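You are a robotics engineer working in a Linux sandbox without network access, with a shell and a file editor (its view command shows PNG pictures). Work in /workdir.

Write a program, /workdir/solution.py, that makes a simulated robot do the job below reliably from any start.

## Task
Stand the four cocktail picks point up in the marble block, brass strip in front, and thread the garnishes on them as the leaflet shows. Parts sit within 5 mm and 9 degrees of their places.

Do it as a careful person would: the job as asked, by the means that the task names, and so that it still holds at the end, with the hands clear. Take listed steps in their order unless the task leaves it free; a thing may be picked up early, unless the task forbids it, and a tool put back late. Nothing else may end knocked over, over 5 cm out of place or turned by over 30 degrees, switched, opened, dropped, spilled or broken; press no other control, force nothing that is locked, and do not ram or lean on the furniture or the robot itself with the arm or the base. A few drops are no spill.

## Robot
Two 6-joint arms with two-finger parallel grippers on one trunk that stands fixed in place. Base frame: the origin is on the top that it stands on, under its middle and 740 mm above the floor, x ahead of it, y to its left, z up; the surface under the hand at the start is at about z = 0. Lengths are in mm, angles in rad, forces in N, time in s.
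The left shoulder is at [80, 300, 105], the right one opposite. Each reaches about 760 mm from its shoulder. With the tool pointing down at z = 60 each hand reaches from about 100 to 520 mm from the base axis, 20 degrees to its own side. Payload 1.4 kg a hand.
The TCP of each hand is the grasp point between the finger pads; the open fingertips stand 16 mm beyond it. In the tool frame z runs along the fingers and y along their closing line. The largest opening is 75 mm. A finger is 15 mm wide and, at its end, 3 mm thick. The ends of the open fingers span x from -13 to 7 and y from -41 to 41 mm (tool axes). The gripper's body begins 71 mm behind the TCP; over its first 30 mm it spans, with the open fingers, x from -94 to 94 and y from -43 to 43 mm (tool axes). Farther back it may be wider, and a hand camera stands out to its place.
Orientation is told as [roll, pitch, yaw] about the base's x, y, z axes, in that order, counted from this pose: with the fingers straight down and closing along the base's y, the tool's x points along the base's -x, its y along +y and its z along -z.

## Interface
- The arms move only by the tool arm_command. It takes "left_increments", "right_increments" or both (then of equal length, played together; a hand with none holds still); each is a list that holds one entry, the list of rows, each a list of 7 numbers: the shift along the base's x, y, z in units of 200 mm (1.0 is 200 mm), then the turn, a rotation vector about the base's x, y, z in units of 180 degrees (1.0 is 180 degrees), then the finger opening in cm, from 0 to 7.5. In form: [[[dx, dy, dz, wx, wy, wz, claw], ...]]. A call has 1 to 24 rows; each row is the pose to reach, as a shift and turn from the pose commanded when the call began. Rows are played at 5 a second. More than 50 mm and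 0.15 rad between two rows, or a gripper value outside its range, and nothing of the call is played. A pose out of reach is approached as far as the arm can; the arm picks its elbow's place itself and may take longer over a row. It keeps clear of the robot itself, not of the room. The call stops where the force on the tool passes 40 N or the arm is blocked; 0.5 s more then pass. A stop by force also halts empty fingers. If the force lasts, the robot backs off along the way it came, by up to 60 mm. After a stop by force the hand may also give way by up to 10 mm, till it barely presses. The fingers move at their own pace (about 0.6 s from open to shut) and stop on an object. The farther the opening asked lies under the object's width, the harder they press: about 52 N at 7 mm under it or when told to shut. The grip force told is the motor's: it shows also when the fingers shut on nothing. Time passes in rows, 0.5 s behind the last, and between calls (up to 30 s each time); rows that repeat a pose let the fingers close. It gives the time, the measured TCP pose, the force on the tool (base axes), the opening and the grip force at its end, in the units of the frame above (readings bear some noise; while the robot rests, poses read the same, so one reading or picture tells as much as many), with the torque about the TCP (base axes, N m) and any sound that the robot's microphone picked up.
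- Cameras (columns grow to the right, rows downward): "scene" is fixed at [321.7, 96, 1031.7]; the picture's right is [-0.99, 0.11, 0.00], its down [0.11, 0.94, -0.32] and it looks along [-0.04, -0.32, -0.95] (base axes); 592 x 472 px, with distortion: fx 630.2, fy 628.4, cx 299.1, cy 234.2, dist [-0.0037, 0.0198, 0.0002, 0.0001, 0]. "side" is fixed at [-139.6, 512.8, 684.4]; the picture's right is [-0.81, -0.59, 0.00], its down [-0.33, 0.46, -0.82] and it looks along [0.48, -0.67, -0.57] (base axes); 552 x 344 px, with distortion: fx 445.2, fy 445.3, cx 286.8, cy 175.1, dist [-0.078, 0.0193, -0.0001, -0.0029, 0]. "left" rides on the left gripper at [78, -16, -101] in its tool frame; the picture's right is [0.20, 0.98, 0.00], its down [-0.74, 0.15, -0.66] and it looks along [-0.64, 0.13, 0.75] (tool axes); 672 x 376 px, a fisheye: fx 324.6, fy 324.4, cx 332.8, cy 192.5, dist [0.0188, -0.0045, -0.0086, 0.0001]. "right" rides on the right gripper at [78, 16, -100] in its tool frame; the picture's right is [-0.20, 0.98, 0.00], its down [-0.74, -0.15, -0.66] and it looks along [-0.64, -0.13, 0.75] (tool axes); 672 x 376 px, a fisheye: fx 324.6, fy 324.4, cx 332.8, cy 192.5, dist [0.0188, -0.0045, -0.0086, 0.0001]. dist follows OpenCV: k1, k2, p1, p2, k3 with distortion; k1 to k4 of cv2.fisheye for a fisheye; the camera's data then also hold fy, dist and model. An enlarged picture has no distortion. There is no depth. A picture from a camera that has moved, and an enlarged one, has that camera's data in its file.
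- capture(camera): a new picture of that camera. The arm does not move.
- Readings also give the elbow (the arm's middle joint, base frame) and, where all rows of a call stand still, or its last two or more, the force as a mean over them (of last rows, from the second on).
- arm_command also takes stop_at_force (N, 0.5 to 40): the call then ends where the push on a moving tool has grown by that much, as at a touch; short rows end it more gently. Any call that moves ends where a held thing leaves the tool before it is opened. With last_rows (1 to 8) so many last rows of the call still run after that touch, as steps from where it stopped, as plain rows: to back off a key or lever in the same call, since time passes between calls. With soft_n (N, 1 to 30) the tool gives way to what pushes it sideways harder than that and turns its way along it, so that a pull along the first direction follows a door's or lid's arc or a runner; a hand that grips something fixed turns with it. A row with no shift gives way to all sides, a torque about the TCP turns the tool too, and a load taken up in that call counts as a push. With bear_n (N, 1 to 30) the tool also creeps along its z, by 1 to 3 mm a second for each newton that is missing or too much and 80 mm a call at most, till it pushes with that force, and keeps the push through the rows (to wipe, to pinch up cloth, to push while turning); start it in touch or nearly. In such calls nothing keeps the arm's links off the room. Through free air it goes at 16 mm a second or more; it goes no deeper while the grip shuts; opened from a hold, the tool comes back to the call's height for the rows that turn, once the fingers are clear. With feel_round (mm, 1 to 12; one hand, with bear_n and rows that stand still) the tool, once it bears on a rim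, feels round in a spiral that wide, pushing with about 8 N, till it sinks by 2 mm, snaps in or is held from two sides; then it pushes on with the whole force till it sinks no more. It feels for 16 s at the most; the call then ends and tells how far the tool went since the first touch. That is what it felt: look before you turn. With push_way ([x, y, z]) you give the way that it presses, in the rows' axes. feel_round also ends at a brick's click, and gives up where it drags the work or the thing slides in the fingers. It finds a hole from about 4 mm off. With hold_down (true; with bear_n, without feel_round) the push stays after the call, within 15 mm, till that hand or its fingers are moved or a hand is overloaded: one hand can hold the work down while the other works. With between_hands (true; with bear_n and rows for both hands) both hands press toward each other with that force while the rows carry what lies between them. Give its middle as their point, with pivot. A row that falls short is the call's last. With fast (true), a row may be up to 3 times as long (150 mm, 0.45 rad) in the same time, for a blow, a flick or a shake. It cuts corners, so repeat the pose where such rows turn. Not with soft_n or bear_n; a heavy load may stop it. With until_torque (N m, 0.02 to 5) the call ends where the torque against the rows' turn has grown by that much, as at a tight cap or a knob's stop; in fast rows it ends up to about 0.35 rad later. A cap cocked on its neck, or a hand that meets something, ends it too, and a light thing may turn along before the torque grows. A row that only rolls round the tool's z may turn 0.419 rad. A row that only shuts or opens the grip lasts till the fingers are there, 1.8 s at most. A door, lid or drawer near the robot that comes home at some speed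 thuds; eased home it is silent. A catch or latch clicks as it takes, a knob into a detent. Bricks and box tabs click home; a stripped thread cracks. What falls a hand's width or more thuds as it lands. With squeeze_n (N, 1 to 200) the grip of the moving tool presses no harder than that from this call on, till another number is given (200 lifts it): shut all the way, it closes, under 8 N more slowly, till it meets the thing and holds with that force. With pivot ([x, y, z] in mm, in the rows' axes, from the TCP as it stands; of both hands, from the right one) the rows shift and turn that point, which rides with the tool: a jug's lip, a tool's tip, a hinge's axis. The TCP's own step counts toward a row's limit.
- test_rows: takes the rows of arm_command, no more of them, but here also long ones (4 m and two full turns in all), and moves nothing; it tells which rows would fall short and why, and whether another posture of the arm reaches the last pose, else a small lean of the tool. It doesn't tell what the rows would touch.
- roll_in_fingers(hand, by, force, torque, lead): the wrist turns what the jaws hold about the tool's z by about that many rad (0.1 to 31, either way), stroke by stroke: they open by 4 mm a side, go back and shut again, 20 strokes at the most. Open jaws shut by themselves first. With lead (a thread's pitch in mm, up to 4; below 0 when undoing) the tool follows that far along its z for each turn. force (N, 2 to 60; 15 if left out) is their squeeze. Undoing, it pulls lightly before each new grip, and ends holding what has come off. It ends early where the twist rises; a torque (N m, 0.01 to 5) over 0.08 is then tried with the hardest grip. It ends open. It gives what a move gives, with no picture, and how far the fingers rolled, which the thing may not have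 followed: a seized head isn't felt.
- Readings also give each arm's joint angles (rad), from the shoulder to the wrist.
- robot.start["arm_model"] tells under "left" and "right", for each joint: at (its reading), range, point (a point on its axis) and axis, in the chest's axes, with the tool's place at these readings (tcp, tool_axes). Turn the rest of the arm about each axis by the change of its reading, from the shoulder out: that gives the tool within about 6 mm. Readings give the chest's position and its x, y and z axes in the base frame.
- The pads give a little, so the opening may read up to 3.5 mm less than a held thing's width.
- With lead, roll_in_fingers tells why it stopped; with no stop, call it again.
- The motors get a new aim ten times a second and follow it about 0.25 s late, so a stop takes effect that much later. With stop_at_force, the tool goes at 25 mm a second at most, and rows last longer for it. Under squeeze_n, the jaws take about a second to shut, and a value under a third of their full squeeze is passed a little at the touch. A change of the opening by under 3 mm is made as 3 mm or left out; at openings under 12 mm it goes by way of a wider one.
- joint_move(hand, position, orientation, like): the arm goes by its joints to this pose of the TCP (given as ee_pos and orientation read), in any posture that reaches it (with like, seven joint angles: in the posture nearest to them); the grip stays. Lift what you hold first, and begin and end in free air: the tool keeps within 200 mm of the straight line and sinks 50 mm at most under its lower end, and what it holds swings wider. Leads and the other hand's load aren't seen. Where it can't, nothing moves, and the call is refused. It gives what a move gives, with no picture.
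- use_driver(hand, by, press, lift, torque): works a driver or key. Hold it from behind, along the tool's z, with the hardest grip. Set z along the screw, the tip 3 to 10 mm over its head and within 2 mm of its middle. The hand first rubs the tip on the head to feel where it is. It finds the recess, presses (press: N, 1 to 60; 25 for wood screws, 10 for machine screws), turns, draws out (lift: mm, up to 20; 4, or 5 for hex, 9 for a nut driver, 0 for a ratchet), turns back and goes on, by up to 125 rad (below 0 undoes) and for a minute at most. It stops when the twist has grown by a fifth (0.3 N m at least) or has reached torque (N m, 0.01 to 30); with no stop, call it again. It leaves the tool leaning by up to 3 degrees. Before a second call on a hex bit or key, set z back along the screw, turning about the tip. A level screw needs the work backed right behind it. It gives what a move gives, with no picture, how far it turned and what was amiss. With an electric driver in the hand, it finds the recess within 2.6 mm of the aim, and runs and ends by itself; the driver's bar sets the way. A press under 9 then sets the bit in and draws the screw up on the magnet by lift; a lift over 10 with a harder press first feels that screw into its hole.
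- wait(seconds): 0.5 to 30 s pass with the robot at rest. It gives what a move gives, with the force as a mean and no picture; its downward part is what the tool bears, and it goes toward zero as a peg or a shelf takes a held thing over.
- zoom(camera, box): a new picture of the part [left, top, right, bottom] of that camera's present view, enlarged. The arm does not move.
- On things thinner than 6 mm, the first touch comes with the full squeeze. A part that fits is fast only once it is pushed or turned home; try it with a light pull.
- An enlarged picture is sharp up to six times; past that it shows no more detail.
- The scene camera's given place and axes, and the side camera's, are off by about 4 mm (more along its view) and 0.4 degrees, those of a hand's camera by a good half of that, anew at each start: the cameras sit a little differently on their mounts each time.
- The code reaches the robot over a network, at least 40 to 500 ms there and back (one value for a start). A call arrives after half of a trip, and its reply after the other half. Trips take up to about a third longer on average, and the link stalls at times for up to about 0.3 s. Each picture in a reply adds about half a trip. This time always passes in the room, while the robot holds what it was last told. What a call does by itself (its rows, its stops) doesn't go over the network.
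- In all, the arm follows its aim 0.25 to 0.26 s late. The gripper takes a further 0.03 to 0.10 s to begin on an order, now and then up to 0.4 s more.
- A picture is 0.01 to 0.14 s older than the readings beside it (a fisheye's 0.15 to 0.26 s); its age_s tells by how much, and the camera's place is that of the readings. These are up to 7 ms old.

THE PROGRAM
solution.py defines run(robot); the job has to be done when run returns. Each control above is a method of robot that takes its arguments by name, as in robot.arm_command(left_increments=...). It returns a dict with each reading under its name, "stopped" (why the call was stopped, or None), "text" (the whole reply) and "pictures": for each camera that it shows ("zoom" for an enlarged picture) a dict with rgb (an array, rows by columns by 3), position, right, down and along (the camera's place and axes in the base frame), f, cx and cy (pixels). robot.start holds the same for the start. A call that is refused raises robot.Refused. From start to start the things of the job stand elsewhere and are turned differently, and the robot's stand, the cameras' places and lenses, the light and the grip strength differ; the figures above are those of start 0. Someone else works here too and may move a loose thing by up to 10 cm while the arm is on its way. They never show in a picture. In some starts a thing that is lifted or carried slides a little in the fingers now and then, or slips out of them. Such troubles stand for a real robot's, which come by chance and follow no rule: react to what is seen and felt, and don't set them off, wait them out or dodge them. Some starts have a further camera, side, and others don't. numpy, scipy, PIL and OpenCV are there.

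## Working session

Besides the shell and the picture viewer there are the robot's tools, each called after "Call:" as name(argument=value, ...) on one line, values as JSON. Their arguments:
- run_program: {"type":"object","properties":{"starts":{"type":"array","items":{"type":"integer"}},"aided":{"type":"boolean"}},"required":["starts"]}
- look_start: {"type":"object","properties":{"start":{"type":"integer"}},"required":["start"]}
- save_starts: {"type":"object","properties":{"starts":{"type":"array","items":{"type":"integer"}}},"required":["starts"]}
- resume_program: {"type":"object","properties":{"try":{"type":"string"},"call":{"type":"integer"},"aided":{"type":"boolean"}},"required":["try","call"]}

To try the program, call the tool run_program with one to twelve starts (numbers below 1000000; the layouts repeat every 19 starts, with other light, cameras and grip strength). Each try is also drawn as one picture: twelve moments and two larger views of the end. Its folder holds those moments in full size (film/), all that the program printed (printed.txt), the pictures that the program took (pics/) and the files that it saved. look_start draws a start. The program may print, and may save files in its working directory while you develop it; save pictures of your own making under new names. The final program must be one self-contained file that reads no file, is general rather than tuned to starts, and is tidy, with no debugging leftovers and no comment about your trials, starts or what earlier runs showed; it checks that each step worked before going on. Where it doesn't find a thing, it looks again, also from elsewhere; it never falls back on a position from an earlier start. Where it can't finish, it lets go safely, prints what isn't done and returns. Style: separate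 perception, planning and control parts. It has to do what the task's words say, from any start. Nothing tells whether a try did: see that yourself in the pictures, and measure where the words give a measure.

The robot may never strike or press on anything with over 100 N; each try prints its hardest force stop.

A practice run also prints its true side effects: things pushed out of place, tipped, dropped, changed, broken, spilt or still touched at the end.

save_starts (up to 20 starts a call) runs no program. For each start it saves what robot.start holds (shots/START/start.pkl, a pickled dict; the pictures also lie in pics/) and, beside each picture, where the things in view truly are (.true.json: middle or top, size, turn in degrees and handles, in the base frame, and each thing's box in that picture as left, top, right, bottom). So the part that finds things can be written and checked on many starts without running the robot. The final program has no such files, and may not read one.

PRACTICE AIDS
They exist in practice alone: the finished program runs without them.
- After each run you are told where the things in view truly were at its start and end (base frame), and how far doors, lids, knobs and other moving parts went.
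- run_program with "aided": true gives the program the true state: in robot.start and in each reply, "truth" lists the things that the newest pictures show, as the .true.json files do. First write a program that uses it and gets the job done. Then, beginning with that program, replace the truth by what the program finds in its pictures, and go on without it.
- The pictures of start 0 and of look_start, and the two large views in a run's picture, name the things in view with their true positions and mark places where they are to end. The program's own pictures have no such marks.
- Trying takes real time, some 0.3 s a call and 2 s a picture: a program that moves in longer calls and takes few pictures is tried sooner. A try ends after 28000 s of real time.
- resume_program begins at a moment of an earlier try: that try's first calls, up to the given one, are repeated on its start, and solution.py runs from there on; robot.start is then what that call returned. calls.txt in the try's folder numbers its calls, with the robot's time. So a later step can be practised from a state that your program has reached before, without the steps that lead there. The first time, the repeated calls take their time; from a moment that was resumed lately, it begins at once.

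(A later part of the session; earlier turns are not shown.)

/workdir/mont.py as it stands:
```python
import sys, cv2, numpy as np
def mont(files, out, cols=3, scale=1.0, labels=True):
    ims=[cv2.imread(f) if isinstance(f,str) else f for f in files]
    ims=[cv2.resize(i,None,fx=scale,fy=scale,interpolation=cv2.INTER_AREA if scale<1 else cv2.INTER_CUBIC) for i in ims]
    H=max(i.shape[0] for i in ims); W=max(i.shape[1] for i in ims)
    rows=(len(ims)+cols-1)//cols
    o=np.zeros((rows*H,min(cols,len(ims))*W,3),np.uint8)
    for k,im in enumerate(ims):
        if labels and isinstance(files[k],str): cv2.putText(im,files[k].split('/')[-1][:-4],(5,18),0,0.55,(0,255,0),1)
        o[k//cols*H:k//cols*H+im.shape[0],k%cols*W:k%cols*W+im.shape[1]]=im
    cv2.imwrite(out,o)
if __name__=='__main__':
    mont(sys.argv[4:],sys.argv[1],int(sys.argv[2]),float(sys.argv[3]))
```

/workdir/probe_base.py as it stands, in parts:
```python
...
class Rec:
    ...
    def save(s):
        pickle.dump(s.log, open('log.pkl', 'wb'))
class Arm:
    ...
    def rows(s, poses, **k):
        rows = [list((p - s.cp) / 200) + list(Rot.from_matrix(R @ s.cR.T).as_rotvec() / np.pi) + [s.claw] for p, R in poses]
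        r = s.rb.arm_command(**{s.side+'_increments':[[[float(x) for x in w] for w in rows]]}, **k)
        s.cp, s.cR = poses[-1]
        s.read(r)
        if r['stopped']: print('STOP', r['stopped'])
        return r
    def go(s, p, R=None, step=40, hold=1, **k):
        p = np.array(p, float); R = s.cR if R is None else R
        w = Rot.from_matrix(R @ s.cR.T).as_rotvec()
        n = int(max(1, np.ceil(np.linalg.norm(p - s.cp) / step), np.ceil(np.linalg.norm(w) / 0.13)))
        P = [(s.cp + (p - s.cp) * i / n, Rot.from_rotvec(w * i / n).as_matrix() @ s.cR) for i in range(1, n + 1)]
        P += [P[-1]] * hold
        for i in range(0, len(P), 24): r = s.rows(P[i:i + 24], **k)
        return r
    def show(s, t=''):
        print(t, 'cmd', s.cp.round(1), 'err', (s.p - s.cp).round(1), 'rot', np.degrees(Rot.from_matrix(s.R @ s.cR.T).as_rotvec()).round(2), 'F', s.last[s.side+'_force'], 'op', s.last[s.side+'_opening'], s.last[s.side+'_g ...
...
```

```bash
cd /workdir && head -42 runs/004_start13/printed.txt | cut -c1-250; ls runs/004_start13/pics | head -20
```

```text
still cmd [ 396.5 -295.3  122.5] err [0.  0.2 0. ] rot [-0.    0.11  0.  ] F [-0.6, 0.7, -0.1] op 74.9 0.0 t 1.1
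clock: 1.1
left_ee_pos: [398.1, 295.7, 122.9]
left_orientation: [-0.005, 0.01, 0.005]
left_force: [0.5, -0.7, 0.0]
left_mean force: [-0.12, 0.05, -0.08]
left_moment: [-0.01, -0.03, -0.02]
left_opening: 74.9
left_grasp_force: 0.1
left_joint angles: [0.009, 0.443, 0.0, 1.292, 1.417, 1.566, 0.012]
left_elbow: [193.1, 299.2, 344.0]
right_ee_pos: [396.5, -295.1, 122.5]
right_orientation: [0.007, 0.028, 0.0]
right_force: [-0.6, 0.7, -0.1]
right_mean force: [-0.2, 0.1, 0.08]
right_moment: [0.0, -0.01, -0.02]
right_opening: 74.9
right_grasp_force: 0.0
right_joint angles: [0.01, 0.452, 0.0, 1.283, 1.433, 1.564, 0.01]
right_elbow: [196.0, -299.0, 341.9]
right joints allow a turn about the tool's z of: [2.094, -2.094]
chest position: [0.1, 0.1, 104.9]
chest axes: [[1.0, 0.0, 0.0], [0.0, 1.0, 0.0], [0.0, 0.0, 1.0]]
dict_keys([]) 0.585270881652832
up cmd [ 396.5 -295.3  182.5] err [ -0.5   0.4 -33.9] rot [0.4  0.92 0.11] F [0.7, -0.3, 0.2] op 74.9 0.1 t 2.2
over cmd [ 350. -120.  180.] err [ -1.5  -0.1 -30.9] rot [0.69 0.29 0.11] F [-4.4, -2.3, -1.9] op 74.9 0.1 t 4.2
step0 cmd [ 351.5 -120.   180. ] err [ -1.2  -0.2 -30.7] rot [ 0.63  0.4  -0.  ] F [-3.6, -2.7, -3.1] op 74.9 0.0 t 5.3
step0 cmd [ 353. -120.  180.] err [ -2.6  -0.1 -30.7] rot [ 0.63  0.4  -0.  ] F [-1.9, -2.0, -1.0] op 74.9 0.1 t 6.5
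step0 cmd [ 354.5 -120.   180. ] err [ -2.5   0.1 -31.5] rot [ 0.63  0.52 -0.12] F [-3.7, -2.7, -2.4] op 74.9 0.0 t 7.6
step0 cmd [ 356. -120.  180.] err [ -2.5   0.4 -31.6] rot [ 0.63  0.4  -0.12] F [-3.8, -1.5, -1.7] op 74.9 0.0 t 8.8
step0 cmd [ 357.5 -120.   180. ] err [ -2.8   0.8 -30.3] rot [ 0.63  0.4  -0.  ] F [-4.1, -1.9, -1.4] op 74.9 0.0 t 9.9
step0 cmd [ 359. -120.  180.] err [ -3.2   1.1 -30.4] rot [ 0.63  0.4  -0.  ] F [-3.1, -1.2, -1.2] op 74.9 0.0 t 11.0
step0 cmd [ 357.5 -120.   180. ] err [ -1.7   1.  -30.4] rot [ 0.63  0.4  -0.  ] F [-1.8, 0.0, -0.9] op 74.9 0.1 t 12.2
step0 cmd [ 356. -120.  180.] err [ -0.4   0.9 -30.6] rot [ 0.63  0.4  -0.  ] F [0.6, 1.0, 0.8] op 74.9 0.1 t 13.3
step0 cmd [ 354.5 -120.   180. ] err [ -0.9   0.6 -32.3] rot [ 0.4  0.8 -0. ] F [1.9, 1.4, 0.8] op 74.9 0.1 t 14.4
step0 cmd [ 353. -120.  180.] err [  0.    0.3 -33.3] rot [ 0.29  0.97 -0.  ] F [2.7, 2.0, 1.6] op 74.9 0.0 t 15.6
step0 cmd [ 351.5 -120.   180. ] err [ -0.1   0.  -35.2] rot [0.11 1.38 0.11] F [4.1, 2.1, 1.9] op 74.9 0.1 t 16.7
step0 cmd [ 350. -120.  180.] err [ -0.5  -0.6 -35.3] rot [0.11 1.38 0.11] F [3.7, 1.6, 2.3] op 74.9 0.2 t 17.9
step1 cmd [ 350.  -118.5  180. ] err [ -0.3  -1.5 -35.5] rot [0.11 1.38 0.11] F [2.2, 1.4, 0.7] op 74.9 0.0 t 19.0
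step1 cmd [ 350. -117.  180.] err [ -0.5  -2.6 -35.5] rot [ 0.11  1.38 -0.  ] F [-0.7, -0.4, -0.5] op 74.9 0.1 t 20.1
step1 cmd [ 350.  -115.5  180. ] err [ -1.4  -3.  -35.6] rot [ 0.11  1.38 -0.  ] F [-1.6, -1.1, -1.5] op 74.9 0.1 t 21.3
step1 cmd [ 350. -114.  180.] err [ -1.4  -2.7 -34.4] rot [0.17 1.2  0.11] F [-1.4, -1.2, -1.4] op 74.9 0.1 t 22.4
000_left.json
000_left.png
000_right.json
000_right.png
000_scene.json
000_scene.png
000_side.json
000_side.png
```

```bash
cd /workdir && python3 -c "
import pickle
L=pickle.load(open('runs/004_start13/log.pkl','rb'))
print(L[2][2]['text'].split('right_ee')[1]); print(L[2][2]['text'][:200]); print([k for k in L[2][2]])
"
cat > kin.py <<'EOF'
import numpy as np, pickle
from scipy.spatial.transform import Rotation as Rot
from scipy.optimize import least_squares
R0 = np.diag([-1.0, 1.0, -1.0])
IDX=[0,1,3,4,5,6]
def rodr(w):
    t=np.linalg.norm(w)
    if t<1e-12: return np.eye(3)
    k=w/t; K=np.array([[0,-k[2],k[1]],[k[2],0,-k[0]],[-k[1],k[0],0]])
    return np.eye(3)+np.sin(t)*K+(1-np.cos(t))*K@K
class Kin:
    def __init__(s,start,side='right'):
        m=start['arm_model'][side]; c=np.array([0,0,105.])
        s.at=np.array(m['at'])[IDX]; s.rng=np.array(m['range'])[IDX]
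        s.pt=np.array(m['point'])[IDX]+c; s.ax=np.array(m['axis'])[IDX]; s.ax/=np.linalg.norm(s.ax,axis=1)[:,None]
        s.tcp=np.array(m['tcp'])+c; s.R=Rot.from_matrix(np.array(m['tool_axes']).T).as_matrix()
    def fk(s,q,full=False):
        R=np.eye(3); t=np.zeros(3); P=[];A=[]
        for i in range(6):
            P.append(R@s.pt[i]+t); A.append(R@s.ax[i])
            r=rodr(s.ax[i]*(q[i]-s.at[i])); t=t+R@(s.pt[i]-r@s.pt[i]); R=R@r
        if full: return R@s.tcp+t,R@s.R,np.array(P),np.array(A)
        return R@s.tcp+t,R@s.R
    def ik(s,p,R,q=None):
        if q is None:
            q=s.at.copy(); q[0]=np.arctan2(p[1]-s.pt[0][1],p[0]-s.pt[0][0])*s.ax[0][2]
        q=q.copy()
        for it in range(100):
            p1,R1,P,A=s.fk(q,True)
            e=np.r_[p-p1,200*Rot.from_matrix(R@R1.T).as_rotvec()]
            if np.linalg.norm(e)<0.01: break
            J=np.vstack([np.cross(A,p1-P).T,200*A.T])
            d=np.linalg.solve(J.T@J+25*np.eye(6),J.T@e); d*=min(1,0.3/np.abs(d).max())
            q+=d
        return q,np.linalg.norm(e)
    def margin(s,q): return np.minimum(q-s.rng[:,0],s.rng[:,1]-q)
def toolR(az,tilt): return Rot.from_euler('z',az,degrees=True).as_matrix()@Rot.from_euler('y',-tilt,degrees=True).as_matrix()@R0
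if __name__=='__main__':
    np.set_printoptions(precision=2,suppress=True,linewidth=200)
    K=Kin(pickle.load(open('shots/13/start.pkl','rb')))
    print(K.fk(np.array([0,0,np.pi/2,np.pi/2,np.pi/2,0]),True))
    for z in (15,60,110,150,170,200):
        o=[]
        for r in range(100,620,40):
            ok=[]
            for t in range(-60,90,2):
                q,e=K.ik(np.array([60+r,-300,z]),toolR(0,t))
                if e<0.1 and K.margin(q).min()>0: ok.append(t)
            o.append((r,ok[0],ok[-1]) if ok else None)
        print(z,o)
EOF
python3 kin.py
```

```text
_pos: [396.0, -294.9, 148.6]
right_orientation: [0.007, 0.016, 0.002]
right_force: [0.7, -0.3, 0.2]
right_moment: [0.03, 0.06, 0.03]
right_opening: 74.9
right_grasp_force: 0.1
right_joint angles: [0.01, 0.454, 0.0, 1.175, 1.529, 1.564, 0.01]
right_elbow: [196.0, -299.0, 341.9]
right hand out of reach, approached as far as the arm can: row 2 (row 2: joint 4 at its end (1 is at the shoulder); short by 32.0 mm and 0.0 rad)
right joints allow a turn about the tool's z of: [2.094, -2.094]
chest position: [0.1, 0.1, 104.9]
chest axes: [[1.0, 0.0, 0.0], [0.0, 1.0, 0.0], [0.0, 0.0, 1.0]]
clock: 2.2
left_ee_pos: [398.1, 295.7, 122.9]
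left_orientation: [-0.005, 0.01, 0.005]
left_force: [0.4, -0.2, 0.6]
left_moment: [-0.01, 0.0, 0.0]
left_opening: 74.9
left_grasp_force: 0.0
left_joint an
['stopped', 'text', 'clock', 'left_ee_pos', 'left_orientation', 'left_force', 'left_moment', 'left_opening', 'left_grasp_force', 'left_joint angles', 'left_elbow', 'right_ee_pos', 'right_orientation', 'right_force', 'right_moment', 'right_opening', 'right_grasp_force', 'right_joint angles', 'right_elbow', 'right hand out of reach, approached as far as the arm can', "right joints allow a turn about the tool's z of", 'chest position', 'chest axes', 'truth', 'pictures', 'real']
(array([ 280.95, -299.96,  188.76]), array([[-1.,  0.,  0.],
       [ 0.,  1., -0.],
       [-0., -0., -1.]]), array([[  60.  , -300.  ,   64.1 ],
       [  80.  , -299.98,  105.  ],
       [  79.98, -299.92,  369.01],
       [ 324.96, -300.  ,  429.04],
       [ 364.47, -300.04,  355.09],
       [ 325.02, -300.03,  319.71]]), array([[ 0.,  0.,  1.],
       [ 0.,  1.,  0.],
       [ 0.,  1., -0.],
       [ 0.,  1.,  0.],
       [-1.,  0., -0.],
       [ 0., -0., -1.]]))
15 [(100, -60, 38), (140, -60, 48), (180, -52, 54), (220, -44, 54), (260, -36, 60), (300, -28, 66), (340, -22, 78), (380, -16, 80), (420, -8, 82), (460, 0, 86), (500, 8, 88), (540, 18, 88), (580, 26, 88)]
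60 [(100, -58, 44), (140, -48, 52), (180, -40, 60), (220, -34, 68), (260, -28, 68), (300, -22, 74), (340, -16, 84), (380, -10, 86), (420, -4, 88), (460, 4, 88), (500, 12, 88), (540, 22, 88), (580, 30, 88)]
110 [(100, -24, 52), (140, -24, 58), (180, -22, 66), (220, -20, 78), (260, -16, 80), (300, -12, 84), (340, -8, 88), (380, -2, 88), (420, 4, 88), (460, 10, 88), (500, 18, 88), (540, 26, 88), (580, 34, 88)]
150 [(100, 2, 58), (140, -6, 64), (180, -8, 72), (220, -8, 84), (260, -6, 88), (300, -4, 88), (340, 0, 88), (380, 4, 88), (420, 10, 88), (460, 16, 88), (500, 22, 88), (540, 32, 88), (580, 40, 88)]
170 [(100, 12, 62), (140, 2, 68), (180, -2, 76), (220, -2, 86), (260, 0, 88), (300, 2, 88), (340, 4, 88), (380, 8, 88), (420, 12, 88), (460, 18, 88), (500, 26, 88), (540, 34, 88), (580, 42, 88)]
200 [(100, 22, 68), (140, 14, 74), (180, 8, 80), (220, 6, 88), (260, 6, 88), (300, 8, 88), (340, 10, 88), (380, 14, 88), (420, 18, 88), (460, 24, 88), (500, 30, 88), (540, 38, 88), (580, 46, 88)]
```

```bash
cd /workdir && (cat probe_base.py; sed -n '/^IDX/,/^if __name__/p' kin.py | head -n -1) > pb.py; cat pb.py > solution.py; cat >> solution.py <<'EOF'
def run(robot):
    np.set_printoptions(precision=2,suppress=True,linewidth=200)
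    rb = Rec(robot); a = Arm(rb); K=Kin(robot.start); D=[]
    try:
        a.go(a.cp+[0,0,25]); a.go([397,-295,185], toolR(0,22))
        a.go([380,-120,160],toolR(20,32)); a.show('over')
        q0,_=K.ik(a.cp,a.cR)
        seq=list(np.arange(1,9))+list(np.arange(7,-9,-1))+list(np.arange(-7,9))
        rb.tag='tri'
        for s in seq:
            q=q0+s*0.003
            a.rows([K.fk(q)]); qq,_=K.ik(a.p,a.R,q0); D.append((q,qq)); print(s*3,(qq-q0)*1000, a.last['right_force'])
        rb.tag='survey'
        T={}
        for t in robot.start['truth']: T[t['name']]=np.array(t['centre'])
        c=T['pearl onion']; b=T['marble pick block']
        P=[([b[0]-20,b[1],170],0,25),([b[0]-20,b[1]+70,150],20,30),([b[0],b[1]+90,150],30,35),([b[0],b[1]+90,90],20,35),([b[0],b[1],90],0,35),([b[0],b[1]-80,90],0,30),([b[0],b[1]-80,150],0,30),
           ([c[0]+80,c[1],170],0,10),([c[0]+40,c[1],170],30,8),([c[0]+20,c[1]+20,170],60,8),([c[0],c[1]+40,170],90,8),([c[0],c[1]-30,170],90,10),([c[0],c[1],170],0,8),([c[0]-20,c[1],150],0,8),([c[0],c[1],150],-30,8),
           ([c[0],c[1],110],30,30),([c[0],c[1],70],30,30),([c[0],c[1],70],60,30),([c[0],c[1]+70,70],60,30),([c[0]+20,c[1]-70,70],0,30)]
        for p,az,t in P:
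            q,e=K.ik(np.array(p,float),toolR(az,t))
            if e>0.1 or K.margin(q).min()<0.02: print('skip',p,az,t); continue
            r=a.go(p,toolR(az,t),hold=2); a.show()
            if 'out of reach' in r['text']: print('OOR')
            rb.capture(camera='right')
        rb.capture(camera='scene')
    finally:
        rb.save()
EOF
```

```text
(no output)
```

Call:
run_program(starts=[13,0], aided=true)

```text
start 13: the program ran to its end; ended at 90 s after 84 calls; force stops 0; side effects: none; picture: runs/005_start13/film.png
truly, at the start (base frame, mm): marble pick block middle [384.0, -96.0, 17.0], turned -92.0 degrees; steel cocktail pick middle [272.0, -316.0, 64.0], turned -102.0 degrees; red cherry middle [201.0, -127.0, 14.0], turned -95.0 degrees; orange wheel middle [253.0, -179.0, 8.0], turned -95.0 degrees; red cherry middle [210.0, -17.0, 14.0], turned -95.0 degrees; steel cocktail pick middle [316.0, -325.0, 64.0], turned -102.0 degrees; candied ginger middle [188.0, -183.0, 11.0], turned -95.0 degrees; lime wheel middle [148.0, -67.0, 8.0], turned -95.0 degrees; red cherry middle [138.0, -178.0, 14.0], turned -95.0 degrees; steel cocktail pick middle [360.0, -335.0, 64.0], turned -102.0 degrees; green olive middle [158.0, 45.0, 16.0], turned -95.0 degrees; pearl onion middle [211.0, -72.0, 13.0], turned -95.0 degrees; green olive middle [265.0, -107.0, 16.0], turned -95.0 degrees; steel cocktail pick middle [404.0, -344.0, 64.0], turned -102.0 degrees; pineapple cube middle [207.0, 40.0, 13.0], turned -95.0 degrees; orange wheel middle [271.0, 26.0, 8.0], turned -95.0 degrees
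truly, at the end (base frame, mm): marble pick block middle [384.0, -96.0, 17.0], turned -92.0 degrees; steel cocktail pick middle [272.0, -316.0, 64.0], turned -102.0 degrees; red cherry middle [201.0, -127.0, 14.0], turned -95.0 degrees; orange wheel middle [253.0, -179.0, 8.0], turned -95.0 degrees; red cherry middle [210.0, -17.0, 14.0], turned -95.0 degrees; steel cocktail pick middle [316.0, -325.0, 64.0], turned -102.0 degrees; candied ginger middle [188.0, -183.0, 11.0], turned -95.0 degrees; lime wheel middle [148.0, -67.0, 8.0], turned -95.0 degrees; red cherry middle [138.0, -178.0, 14.0], turned -95.0 degrees; steel cocktail pick middle [360.0, -335.0, 64.0], turned -102.0 degrees; green olive middle [158.0, 45.0, 16.0], turned -95.0 degrees; pearl onion middle [211.0, -72.0, 13.0], turned -95.0 degrees; green olive middle [265.0, -107.0, 16.0], turned -95.0 degrees; steel cocktail pick middle [404.0, -344.0, 64.0], turned -102.0 degrees; pineapple cube middle [207.0, 40.0, 13.0], turned -95.0 degrees; orange wheel middle [271.0, 26.0, 8.0], turned -95.0 degrees
5]
6 [ 2.05  0.59 -7.25  5.35  1.34  1.66] [0.5, -1.1, 1.5]
9 [ 3.37  4.94 -2.79 10.86  1.68  2.51] [0.4, -1.7, 1.6]
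12 [ 5.19  5.94  5.79 12.05  4.95  8.57] [1.1, -0.5, 2.1]
15 [ 6.18  7.16  9.99 11.83  5.58  8.22] [2.4, 0.3, 3.1]
18 [11.51  8.14 16.95 11.39  7.51 10.96] [1.4, -1.0, 1.0]
21 [13.57 12.73 15.16 18.35 10.36 18.07] [-0.5, -1.4, -0.1]
24 [19.66 16.88 17.88 17.77 16.91 17.92] [1.0, 0.0, 2.1]
 cmd [364. -96. 170.] err [-1.1 -1.9 -1.3] rot [ 0.21 -0.21  0.21] F [-2.5, -2.3, -2.2] op 74.9 0.0 t 44.6
 cmd [364. -26. 150.] err [ 1.2 -3.   4.8] rot [ 0.2  -0.56 -0.69] F [0.6, -0.3, 1.1] op 74.9 0.1 t 46.7
 cmd [384.  -6. 150.] err [-0.8 -0.5  4.9] rot [ 0.46 -0.34 -0.21] F [-0.9, 0.2, 0.6] op 74.9 0.0 t 48.6
 cmd [384.  -6.  90.] err [0.3 1.2 6.1] rot [ 0.59 -0.4   0.41] F [0.4, -0.3, 2.0] op 74.9 0.1 t 50.5
 cmd [384. -96.  90.] err [-1.   3.7 -0.7] rot [0.42 0.17 0.87] F [1.6, 2.7, 0.7] op 74.9 0.1 t 52.6
 cmd [ 384. -176.   90.] err [ 3.6  2.4 -0.2] rot [-0.1  -0.48 -0.06] F [1.0, 0.5, 0.2] op 74.9 0.1 t 54.6
 cmd [ 384. -176.  150.] err [-2.9 -1.3 -7.1] rot [-0.6   0.61 -0.05] F [-0.4, -1.4, -2.3] op 74.9 0.0 t 56.5
 cmd [291. -72. 170.] err [ 1.2 -2.2  0.5] rot [ 0.   -0.37  0.  ] F [-1.5, -2.3, -1.6] op 74.9 0.2 t 58.8
 cmd [251. -72. 170.] err [ 2.7 -1.3 -1.4] rot [-0.46  0.24 -0.65] F [1.3, 1.1, 1.8] op 74.9 0.0 t 61.3
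 cmd [231. -52. 170.] err [ 1.  -3.6 -0.2] rot [-0.24  0.01 -0.71] F [-1.5, -3.1, -1.7] op 74.9 0.1 t 63.9
 cmd [211. -32. 170.] err [ 1.9 -2.4  0.3] rot [ 0.08 -0.62 -0.76] F [-0.1, -3.2, -1.2] op 74.9 0.0 t 66.4
 cmd [ 211. -102.  170.] err [-1.1  1.   0. ] rot [-0.43 -0.11 -0.24] F [-0.1, 2.6, 2.6] op 74.9 0.1 t 68.3
 cmd [211. -72. 170.] err [-2.   0.2 -0.6] rot [0.28 0.21 0.56] F [-0.8, -0.6, -1.4] op 74.9 0.1 t 72.4
 cmd [191. -72. 150.] err [ 1.1  0.2 -1. ] rot [-0.17  0.49  0.09] F [1.6, 1.9, 1.8] op 74.9 0.1 t 74.1
 cmd [211. -72. 150.] err [-2.2 -0.1 -0.5] rot [0.25 0.1  0.52] F [-2.1, -1.7, -2.4] op 74.9 0.1 t 76.7
 cmd [211. -72. 110.] err [0.3 0.  0.5] rot [-0.1   0.18 -0.26] F [0.9, 1.4, 2.4] op 74.9 0.1 t 80.0
 cmd [211. -72.  70.] err [0.9 1.7 3.3] rot [ 0.68 -0.3  -0.23] F [0.0, 1.0, 1.8] op 74.9 0.0 t 81.7
 cmd [211. -72.  70.] err [0.  1.  0.3] rot [-0.25 -0.03 -0.27] F [1.3, 3.2, 0.5] op 74.9 0.1 t 84.2
 cmd [211.  -2.  70.] err [-0.7 -4.5 -0.9] rot [-0.13  0.19 -0.01] F [0.0, -2.9, -1.9] op 74.9 0.0 t 86.2
 cmd [ 231. -142.   70.] err [1.5 4.4 2. ] rot [0.5  0.09 0.86] F [-0.1, 1.8, 1.5] op 74.9 0.0 t 89.5

start 0: the program ran to its end; ended at 104 s after 84 calls; force stops 0; side effects: none; picture: runs/005_start0/film.png
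truly, at the start (base frame, mm): marble pick block middle [470.0, -148.0, 17.0], turned -91.0 degrees; steel cocktail pick middle [200.0, -327.0, 64.0], turned -113.0 degrees; red cherry middle [286.0, -181.0, 14.0], turned -88.0 degrees; orange wheel middle [344.0, -227.0, 8.0], turned -88.0 degrees; red cherry middle [282.0, -71.0, 14.0], turned -88.0 degrees; steel cocktail pick middle [241.0, -345.0, 64.0], turned -113.0 degrees; candied ginger middle [279.0, -238.0, 11.0], turned -88.0 degrees; lime wheel middle [226.0, -128.0, 8.0], turned -88.0 degrees; red cherry middle [229.0, -240.0, 14.0], turned -88.0 degrees; steel cocktail pick middle [283.0, -363.0, 64.0], turned -113.0 degrees; green olive middle [222.0, -16.0, 16.0], turned -88.0 degrees; pearl onion middle [289.0, -126.0, 13.0], turned -88.0 degrees; green olive middle [347.0, -154.0, 16.0], turned -88.0 degrees; steel cocktail pick middle [324.0, -380.0, 64.0], turned -113.0 degrees; pineapple cube middle [272.0, -14.0, 13.0], turned -88.0 degrees; orange wheel middle [337.0, -21.0, 8.0], turned -88.0 degrees
truly, at the end (base frame, mm): marble pick block middle [470.0, -148.0, 17.0], turned -91.0 degrees; steel cocktail pick middle [200.0, -327.0, 64.0], turned -113.0 degrees; red cherry middle [286.0, -181.0, 14.0], turned -88.0 degrees; orange wheel middle [344.0, -227.0, 8.0], turned -88.0 degrees; red cherry middle [282.0, -71.0, 14.0], turned -88.0 degrees; steel cocktail pick middle [241.0, -345.0, 64.0], turned -113.0 degrees; candied ginger middle [279.0, -238.0, 11.0], turned -88.0 degrees; lime wheel middle [226.0, -128.0, 8.0], turned -88.0 degrees; red cherry middle [229.0, -240.0, 14.0], turned -88.0 degrees; steel cocktail pick middle [283.0, -363.0, 64.0], turned -113.0 degrees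; green olive middle [222.0, -16.0, 16.0], turned -88.0 degrees; pearl onion middle [289.0, -126.0, 13.0], turned -88.0 degrees; green olive middle [347.0, -154.0, 16.0], turned -88.0 degrees; steel cocktail pick middle [324.0, -380.0, 64.0], turned -113.0 degrees; pineapple cube middle [272.0, -14.0, 13.0], turned -88.0 degrees; orange wheel middle [337.0, -21.0, 8.0], turned -88.0 degrees
 -1.5, 2.6]
9 [2.99 2.93 2.13 2.06 3.04 4.14] [-1.6, -3.3, -1.4]
12 [5.94 3.34 4.29 3.63 3.33 4.54] [0.5, -1.0, 1.2]
15 [10.86  5.5  19.72  6.18  7.56 12.5 ] [-2.7, -2.5, -2.3]
18 [15.29  3.98 22.39  5.84 12.2  12.1 ] [-0.1, 0.1, -0.1]
21 [16.86  8.36 22.02 11.41 13.84 18.75] [0.4, 0.7, 1.2]
24 [17.74 10.02 23.33 11.29 12.76 18.07] [1.2, 0.2, 2.2]
 cmd [ 450. -148.  170.] err [-0.8  1.8  0.5] rot [ 0.36 -0.5   0.57] F [-4.1, -1.8, -2.2] op 75.1 0.1 t 50.9
 cmd [450. -78. 150.] err [ 1.4 -1.9  3.1] rot [ 0.05 -0.43 -0.69] F [0.9, 0.7, 1.4] op 75.1 0.1 t 53.3
 cmd [470. -58. 150.] err [-0.7 -2.9  5.4] rot [-0.06 -0.37 -0.77] F [-1.6, -1.6, 0.0] op 75.1 0.0 t 55.5
 cmd [470. -58.  90.] err [ 1.4 -0.4  7.7] rot [ 0.49 -0.38  0.34] F [-0.2, -0.3, 1.6] op 75.1 0.1 t 57.9
 cmd [ 470. -148.   90.] err [ 0.   2.7 -3.5] rot [-0.1   0.62  0.74] F [3.2, 2.5, 1.2] op 75.1 0.1 t 60.3
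 cmd [ 470. -228.   90.] err [ 2.1 -0.6 -3.6] rot [ 0.    0.21 -0.46] F [0.7, 0.4, -0.6] op 75.1 0.1 t 62.5
 cmd [ 470. -228.  150.] err [ -0.7  -0.8 -10. ] rot [-0.2   1.12 -0.4 ] F [-0.5, -0.5, -2.1] op 75.1 0.0 t 64.8
 cmd [ 369. -126.  170.] err [-1.9 -3.   0.1] rot [-0.28 -0.37  0.12] F [-2.5, -1.5, -2.1] op 75.1 0.0 t 67.4
 cmd [ 329. -126.  170.] err [ 2.8 -1.  -2.4] rot [-0.24  0.43 -0.84] F [3.0, 2.1, 1.8] op 75.1 0.1 t 70.3
 cmd [ 309. -106.  170.] err [ 2.3 -0.5 -2.5] rot [-0.48  0.15 -0.49] F [3.0, 1.9, 1.9] op 75.1 0.1 t 73.0
 cmd [289. -86. 170.] err [ 3.4  0.2 -2. ] rot [-0.32  0.   -0.79] F [1.2, 0.0, 0.3] op 75.1 0.1 t 76.0
 cmd [ 289. -156.  170.] err [ 0.8  0.3 -0.4] rot [-0.49 -0.11 -0.01] F [1.1, 2.0, 1.8] op 75.1 0.1 t 78.2
 cmd [ 289. -126.  170.] err [-1.8  0.1 -0.3] rot [ 0.17 -0.08  0.43] F [-2.5, -2.4, -2.4] op 75.1 0.1 t 82.6
 cmd [ 269. -126.  150.] err [ 0.4  1.1 -1.5] rot [-0.29  0.72  0.25] F [2.2, 1.8, 1.6] op 75.1 0.0 t 84.7
 cmd [ 289. -126.  150.] err [-2.1  0.9 -0.3] rot [0.53 0.   0.56] F [-2.5, -1.8, -1.6] op 75.1 0.0 t 87.7
 cmd [ 289. -126.  110.] err [ 1.8 -1.6  0. ] rot [-0.45  0.18 -0.89] F [3.3, 1.0, 1.3] op 75.1 0.1 t 91.4
 cmd [ 289. -126.   70.] err [ 2.2 -0.1  3.9] rot [ 0.27 -0.67 -0.67] F [0.6, -0.2, 1.3] op 75.1 0.2 t 93.5
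 cmd [ 289. -126.   70.] err [-1.  -0.1 -1.9] rot [-0.15 -0.31 -0.21] F [-2.5, -1.2, -1.2] op 75.1 0.0 t 96.4
 cmd [289. -56.  70.] err [-2.5 -3.6 -1.7] rot [-0.25  0.32  0.3 ] F [-2.5, -1.7, -1.8] op 75.1 0.0 t 98.6
 cmd [ 309. -196.   70.] err [2.5 2.9 0.7] rot [ 0.25 -0.31  0.54] F [1.1, 0.3, 0.3] op 75.1 0.1 t 102.4
```

```bash
cd /workdir && head -42 runs/005_start13/printed.txt | cut -c1-62; python3 mont.py v/a.png 4 0.7 runs/005_start13/pics/0[0-9][0-9]_right.png; python3 -c "import matplotlib; print(matplotlib.__version__)"; python3 -c "import torch" ; python3 -c "import sklearn"; python3 -c "import mujoco"; pip list 2>/dev/null | head -40
```

```text
over cmd [ 380. -120.  160.] err [0.4 0.6 5.3] rot [ 0.65 -0.5
3 [-1.99 -1.98 -3.62  2.98 -6.62 -0.21] [1.9, -0.4, 1.1]
6 [-1.36 -0.53 -3.03  4.12 -5.85 -1.04] [1.7, -0.2, 1.7]
9 [3.14 0.8  4.46 3.71 1.84 6.18] [-0.1, -0.7, 2.4]
12 [6.65 3.89 7.07 5.98 6.81 5.71] [-1.9, -2.4, -0.8]
15 [6.86 7.25 6.35 9.32 5.92 6.48] [0.0, -0.3, 1.8]
18 [ 9.29 12.37  7.56 13.7   8.9   8.77] [-0.5, -1.3, 1.3]
21 [12.82 17.66 11.33 19.78 13.1  16.8 ] [-0.2, -0.3, 1.2]
24 [16.47 20.16 12.27 22.05 16.5  16.2 ] [0.7, -0.7, 0.5]
21 [15.69 19.7  12.75 21.97 16.09 17.25] [0.1, -0.5, -0.4]
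18 [15.03 20.57 12.05 19.78 16.1  18.23] [0.4, 0.3, 0.0]
15 [13.8  20.05 13.01 19.21 15.52 17.14] [-2.0, -2.5, -2.4]
12 [11.63 17.99 14.18 16.75 14.57 10.56] [1.3, 1.0, -0.3]
9 [10.7  19.33 13.44 13.84 12.98 10.39] [1.1, 0.9, -1.1]
6 [ 7.18 19.31 12.77 13.36  6.31 10.68] [0.0, 0.7, -0.5]
3 [ 3.86 18.49  8.99 12.08  2.11  2.89] [-0.7, 0.8, -1.0]
0 [ 4.27 15.11  2.13 10.31  3.29  3.84] [2.2, 3.2, 0.7]
-3 [ 2.51 11.05  2.32  5.86  2.27  4.1 ] [0.4, 0.3, -1.4]
-6 [-1.71 11.59 -3.43  7.08 -3.34  0.09] [1.2, 2.5, 0.3]
-9 [-6.24  8.11 -6.64  3.4  -4.51 -2.22] [2.2, 3.1, 0.6]
-12 [ -9.18   2.27  -4.84  -4.71 -10.85  -8.42] [-1.5, 0.1, -2
-15 [-10.58   1.4  -10.05  -3.86 -11.75  -8.42] [-0.2, 0.6, -1
-18 [-17.2   -3.73 -13.55  -6.64 -20.94 -18.4 ] [1.4, 2.5, 0.5
-21 [-16.66  -7.5  -11.89 -13.29 -18.27 -17.11] [-0.3, 0.9, -0
-24 [-19.55 -10.25 -17.46 -17.38 -19.89 -17.38] [3.2, 0.2, 0.0
-21 [-18.5   -9.59 -18.5  -16.16 -21.   -17.25] [-2.4, -1.6, -
-18 [-18.23 -10.38 -17.71 -17.06 -20.14 -16.3 ] [1.6, 0.9, 0.7
-15 [-17.93  -9.2  -21.26 -12.88 -21.94 -18.35] [1.1, 0.1, 0.1
-12 [-15.14  -9.88 -19.87 -14.19 -18.82 -16.93] [0.8, 0.4, 1.7
-9 [-14.87  -8.55 -19.73  -8.89 -13.79 -11.91] [0.0, -1.5, 1.2
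-6 [-11.89 -10.74 -15.56  -9.58 -11.97 -11.81] [3.7, 0.0, 2.9]
-3 [-6.85 -9.84 -8.95 -7.17 -6.71 -8.3 ] [-1.2, -1.9, -0.7]
0 [-4.89 -7.7  -7.51 -5.32 -4.44 -6.12] [0.7, -0.9, 0.5]
3 [-0.47 -0.59 -6.88  3.89 -0.05  1.84] [-1.1, -1.2, 0.5]
6 [ 2.05  0.59 -7.25  5.35  1.34  1.66] [0.5, -1.1, 1.5]
9 [ 3.37  4.94 -2.79 10.86  1.68  2.51] [0.4, -1.7, 1.6]
12 [ 5.19  5.94  5.79 12.05  4.95  8.57] [1.1, -0.5, 2.1]
15 [ 6.18  7.16  9.99 11.83  5.58  8.22] [2.4, 0.3, 3.1]
18 [11.51  8.14 16.95 11.39  7.51 10.96] [1.4, -1.0, 1.0]
21 [13.57 12.73 15.16 18.35 10.36 18.07] [-0.5, -1.4, -0.1]
24 [19.66 16.88 17.88 17.77 16.91 17.92] [1.0, 0.0, 2.1]
 cmd [364. -96. 170.] err [-1.1 -1.9 -1.3] rot [ 0.21 -0.21  0Traceback (most recent call last):
  File "<string>", line 1, in <module>
    import matplotlib; print(matplotlib.__version__)
    ^^^^^^^^^^^^^^^^^
ModuleNotFoundError: No module named 'matplotlib'
Traceback (most recent call last):
  File "<string>", line 1, in <module>
    import torch
ModuleNotFoundError: No module named 'torch'
Traceback (most recent call last):
  File "<string>", line 1, in <module>
    import sklearn
ModuleNotFoundError: No module named 'sklearn'
```

View /workdir/v/a.png

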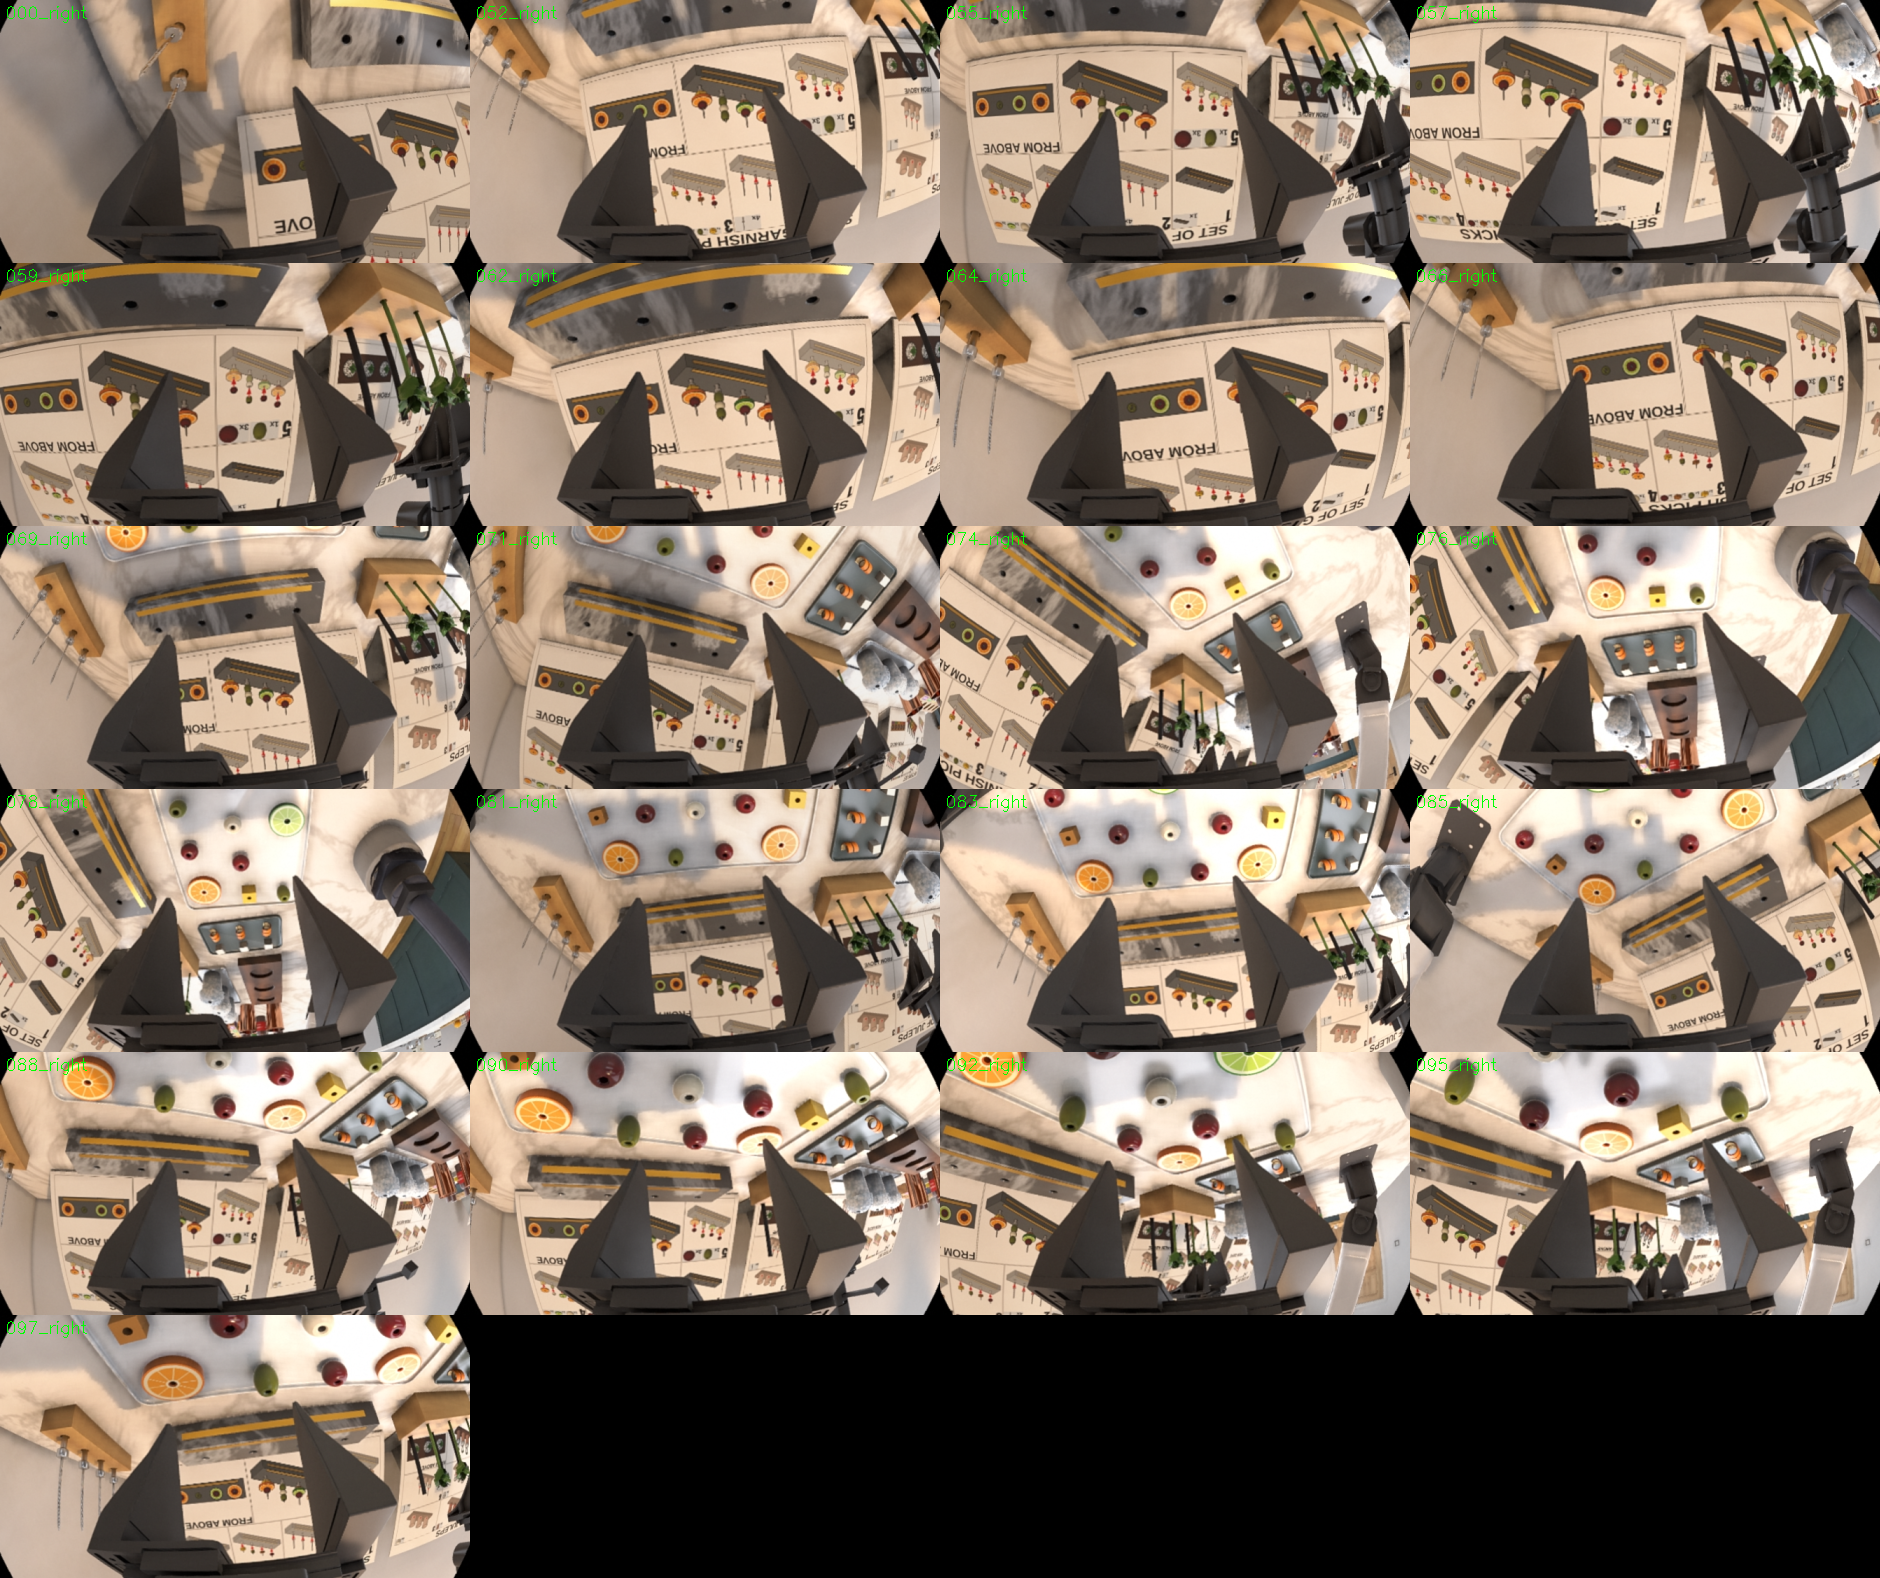

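```bash
cd /workdir && cat > geo.py <<'EOF'
import numpy as np, cv2, pickle, json
from kin import *
np.set_printoptions(precision=2,suppress=True,linewidth=200)
class View:
    def __init__(s,p):
        im=p['rgb']
        s.bgr=cv2.imdecode(im,1) if im.ndim<3 else np.ascontiguousarray(im[:,:,::-1])
        s.pos=np.array(p['position'],float)
        s.R=Rot.from_matrix(np.array([p['right'],p['down'],p['along']]).T).as_matrix()
        s.f=np.array([p['f'],p.get('fy',p['f'])]); s.c=np.array([p['cx'],p['cy']])
        s.model=p.get('model'); s.dist=np.array(p.get('dist',[0]*5),float)
    def pc(s,X):
        if s.model=='fisheye':
            r=np.hypot(X[...,0],X[...,1])+1e-12; t=np.arctan2(r,X[...,2]); k=s.dist; t2=np.minimum(t*t,2.2)
            td=t*(1+t2*(k[0]+t2*(k[1]+t2*(k[2]+t2*k[3]))))
            return X[...,:2]*(td/r)[...,None]*s.f+s.c
        x=X[...,:2]/X[...,2:]
        if s.model=='radial':
            k1,k2,p1,p2,k3=s.dist; r2=(x*x).sum(-1); a,b=x[...,0],x[...,1]; g=1+r2*(k1+r2*(k2+r2*k3))
            x=np.stack([a*g+2*p1*a*b+p2*(r2+2*a*a),b*g+p1*(r2+2*b*b)+2*p2*a*b],-1)
        return x*s.f+s.c
    def proj(s,P): return s.pc((np.asarray(P,float)-s.pos)@s.R)
    def rc(s,u):
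        x=(np.asarray(u,float)-s.c)/s.f
        if s.model=='fisheye':
            td=np.linalg.norm(x,axis=-1)+1e-12; t=td.copy(); k=s.dist
            for _ in range(8):
                t2=t*t; t=td/(1+t2*(k[0]+t2*(k[1]+t2*(k[2]+t2*k[3]))))
            return np.concatenate([x*(np.sin(t)/td)[...,None],np.cos(t)[...,None]],-1)
        d=np.concatenate([x,np.ones_like(x[...,:1])],-1)
        if s.model=='radial':
            for _ in range(8): d[...,:2]+=(u-s.pc(d))/s.f
        return d/np.linalg.norm(d,axis=-1,keepdims=True)
    def ray(s,u): return s.rc(u)@s.R.T
    def onz(s,u,z):
        d=s.ray(u); return s.pos+d*((z-s.pos[2])/d[...,2])[...,None]
    def ortho(s,o,ex,ey,nx,ny):
        g=np.asarray(o,float)+np.arange(nx)[None,:,None]*np.asarray(ex,float)+np.arange(ny)[:,None,None]*np.asarray(ey,float)
        u=s.proj(g).astype(np.float32); return cv2.remap(s.bgr,u[...,0],u[...,1],cv2.INTER_LINEAR)
def Rz(d): return Rot.from_euler('z',d,degrees=True).as_matrix()
def truth(s):
    return json.load(open(f'/workdir/shots/{s%19}/pics/000_scene.true.json'))['things']
def loadlog(run):
    L=pickle.load(open(f'/workdir/runs/{run}/log.pkl','rb')); out=[]; last=None
    for i,(n,k,r,tag) in enumerate(L):
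        if 'right_ee_pos' in r: last=r
        for c,p in r['pictures'].items():
            v=View(p); v.cam=k.get('camera',c); v.kind=c; v.tag=tag; v.i=i; v.read=last; v.truth=r.get('truth'); v.args=k
            v.tp=np.array(last['right_ee_pos']); v.tR=Rot.from_euler('xyz',last['right_orientation']).as_matrix()@R0
            out.append(v)
    return L,out
EOF
cat > t1.py <<'EOF'
from geo import *
# tray layout
A=[]
for s in range(19):
    T=[t for t in truth(s) if 'pick' not in t['name']]
    if len(T)!=11: print(s,len(T)); continue
    A.append((np.array([t['centre'] for t in T]),T[0]['yaw'],[t['name'] for t in T]))
print(set(tuple(a[2]) for a in A))
M=np.mean([(P-P.mean(0)*[1,1,0])@Rz(y) for P,y,_ in A],0); print(M, np.std([(P-P.mean(0))@Rz(y) for P,y,_ in A],0).max())
p=json.load(open('runs/002_start13/pics/008_zoom.json')); p['rgb']=cv2.imread('runs/002_start13/block.png')[:,:,::-1]; v=View(p)
R=Rz(-92); 
pts={'c':[(35,247),(511,99),(557,220),(78,371)],'h':[(115,276),(233,239),(349.5,202),(465,165)],'s':[(101,343),(517,208),(523,223),(107,358)]}
for k in pts: print(k,(v.onz(np.array(pts[k]),34)-[384,-96,0])@R)
o=v.ortho(np.array([384,-96,34])+R@[-140,50,0],R@[0.16,0,0],R@[0,-0.16,0],1750,700); cv2.imwrite('v/a.png',o)
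EOF
python3 t1.py
```

```text
{('red cherry', 'orange wheel', 'red cherry', 'candied ginger', 'lime wheel', 'red cherry', 'green olive', 'pearl onion', 'green olive', 'pineapple cube', 'orange wheel')}
[[  52.32    0.88   14.  ]
 [ 100.21   57.55    8.  ]
 [ -57.63    0.93   14.  ]
 [ 109.37   -7.3    11.  ]
 [  -2.72  -57.27    8.  ]
 [ 109.24  -57.25   14.  ]
 [-114.79  -57.01   16.  ]
 [  -2.69    5.79   13.  ]
 [  27.2    62.84   16.  ]
 [-114.81   -6.98   13.  ]
 [-105.71   57.81    8.  ]] 0.6216862947598183
c [[-127.44   33.83   34.  ]
 [ 128.91   34.55   34.  ]
 [ 128.71  -35.2    34.  ]
 [-125.17  -35.48   34.  ]]
h [[-93.39   6.38  34.  ]
 [-30.88   6.57  34.  ]
 [ 31.57   7.    34.  ]
 [ 94.19   7.59  34.  ]]
s [[-110.15  -25.15   34.  ]
 [ 111.58  -22.74   34.  ]
 [ 111.74  -31.31   34.  ]
 [-109.53  -33.55   34.  ]]
```

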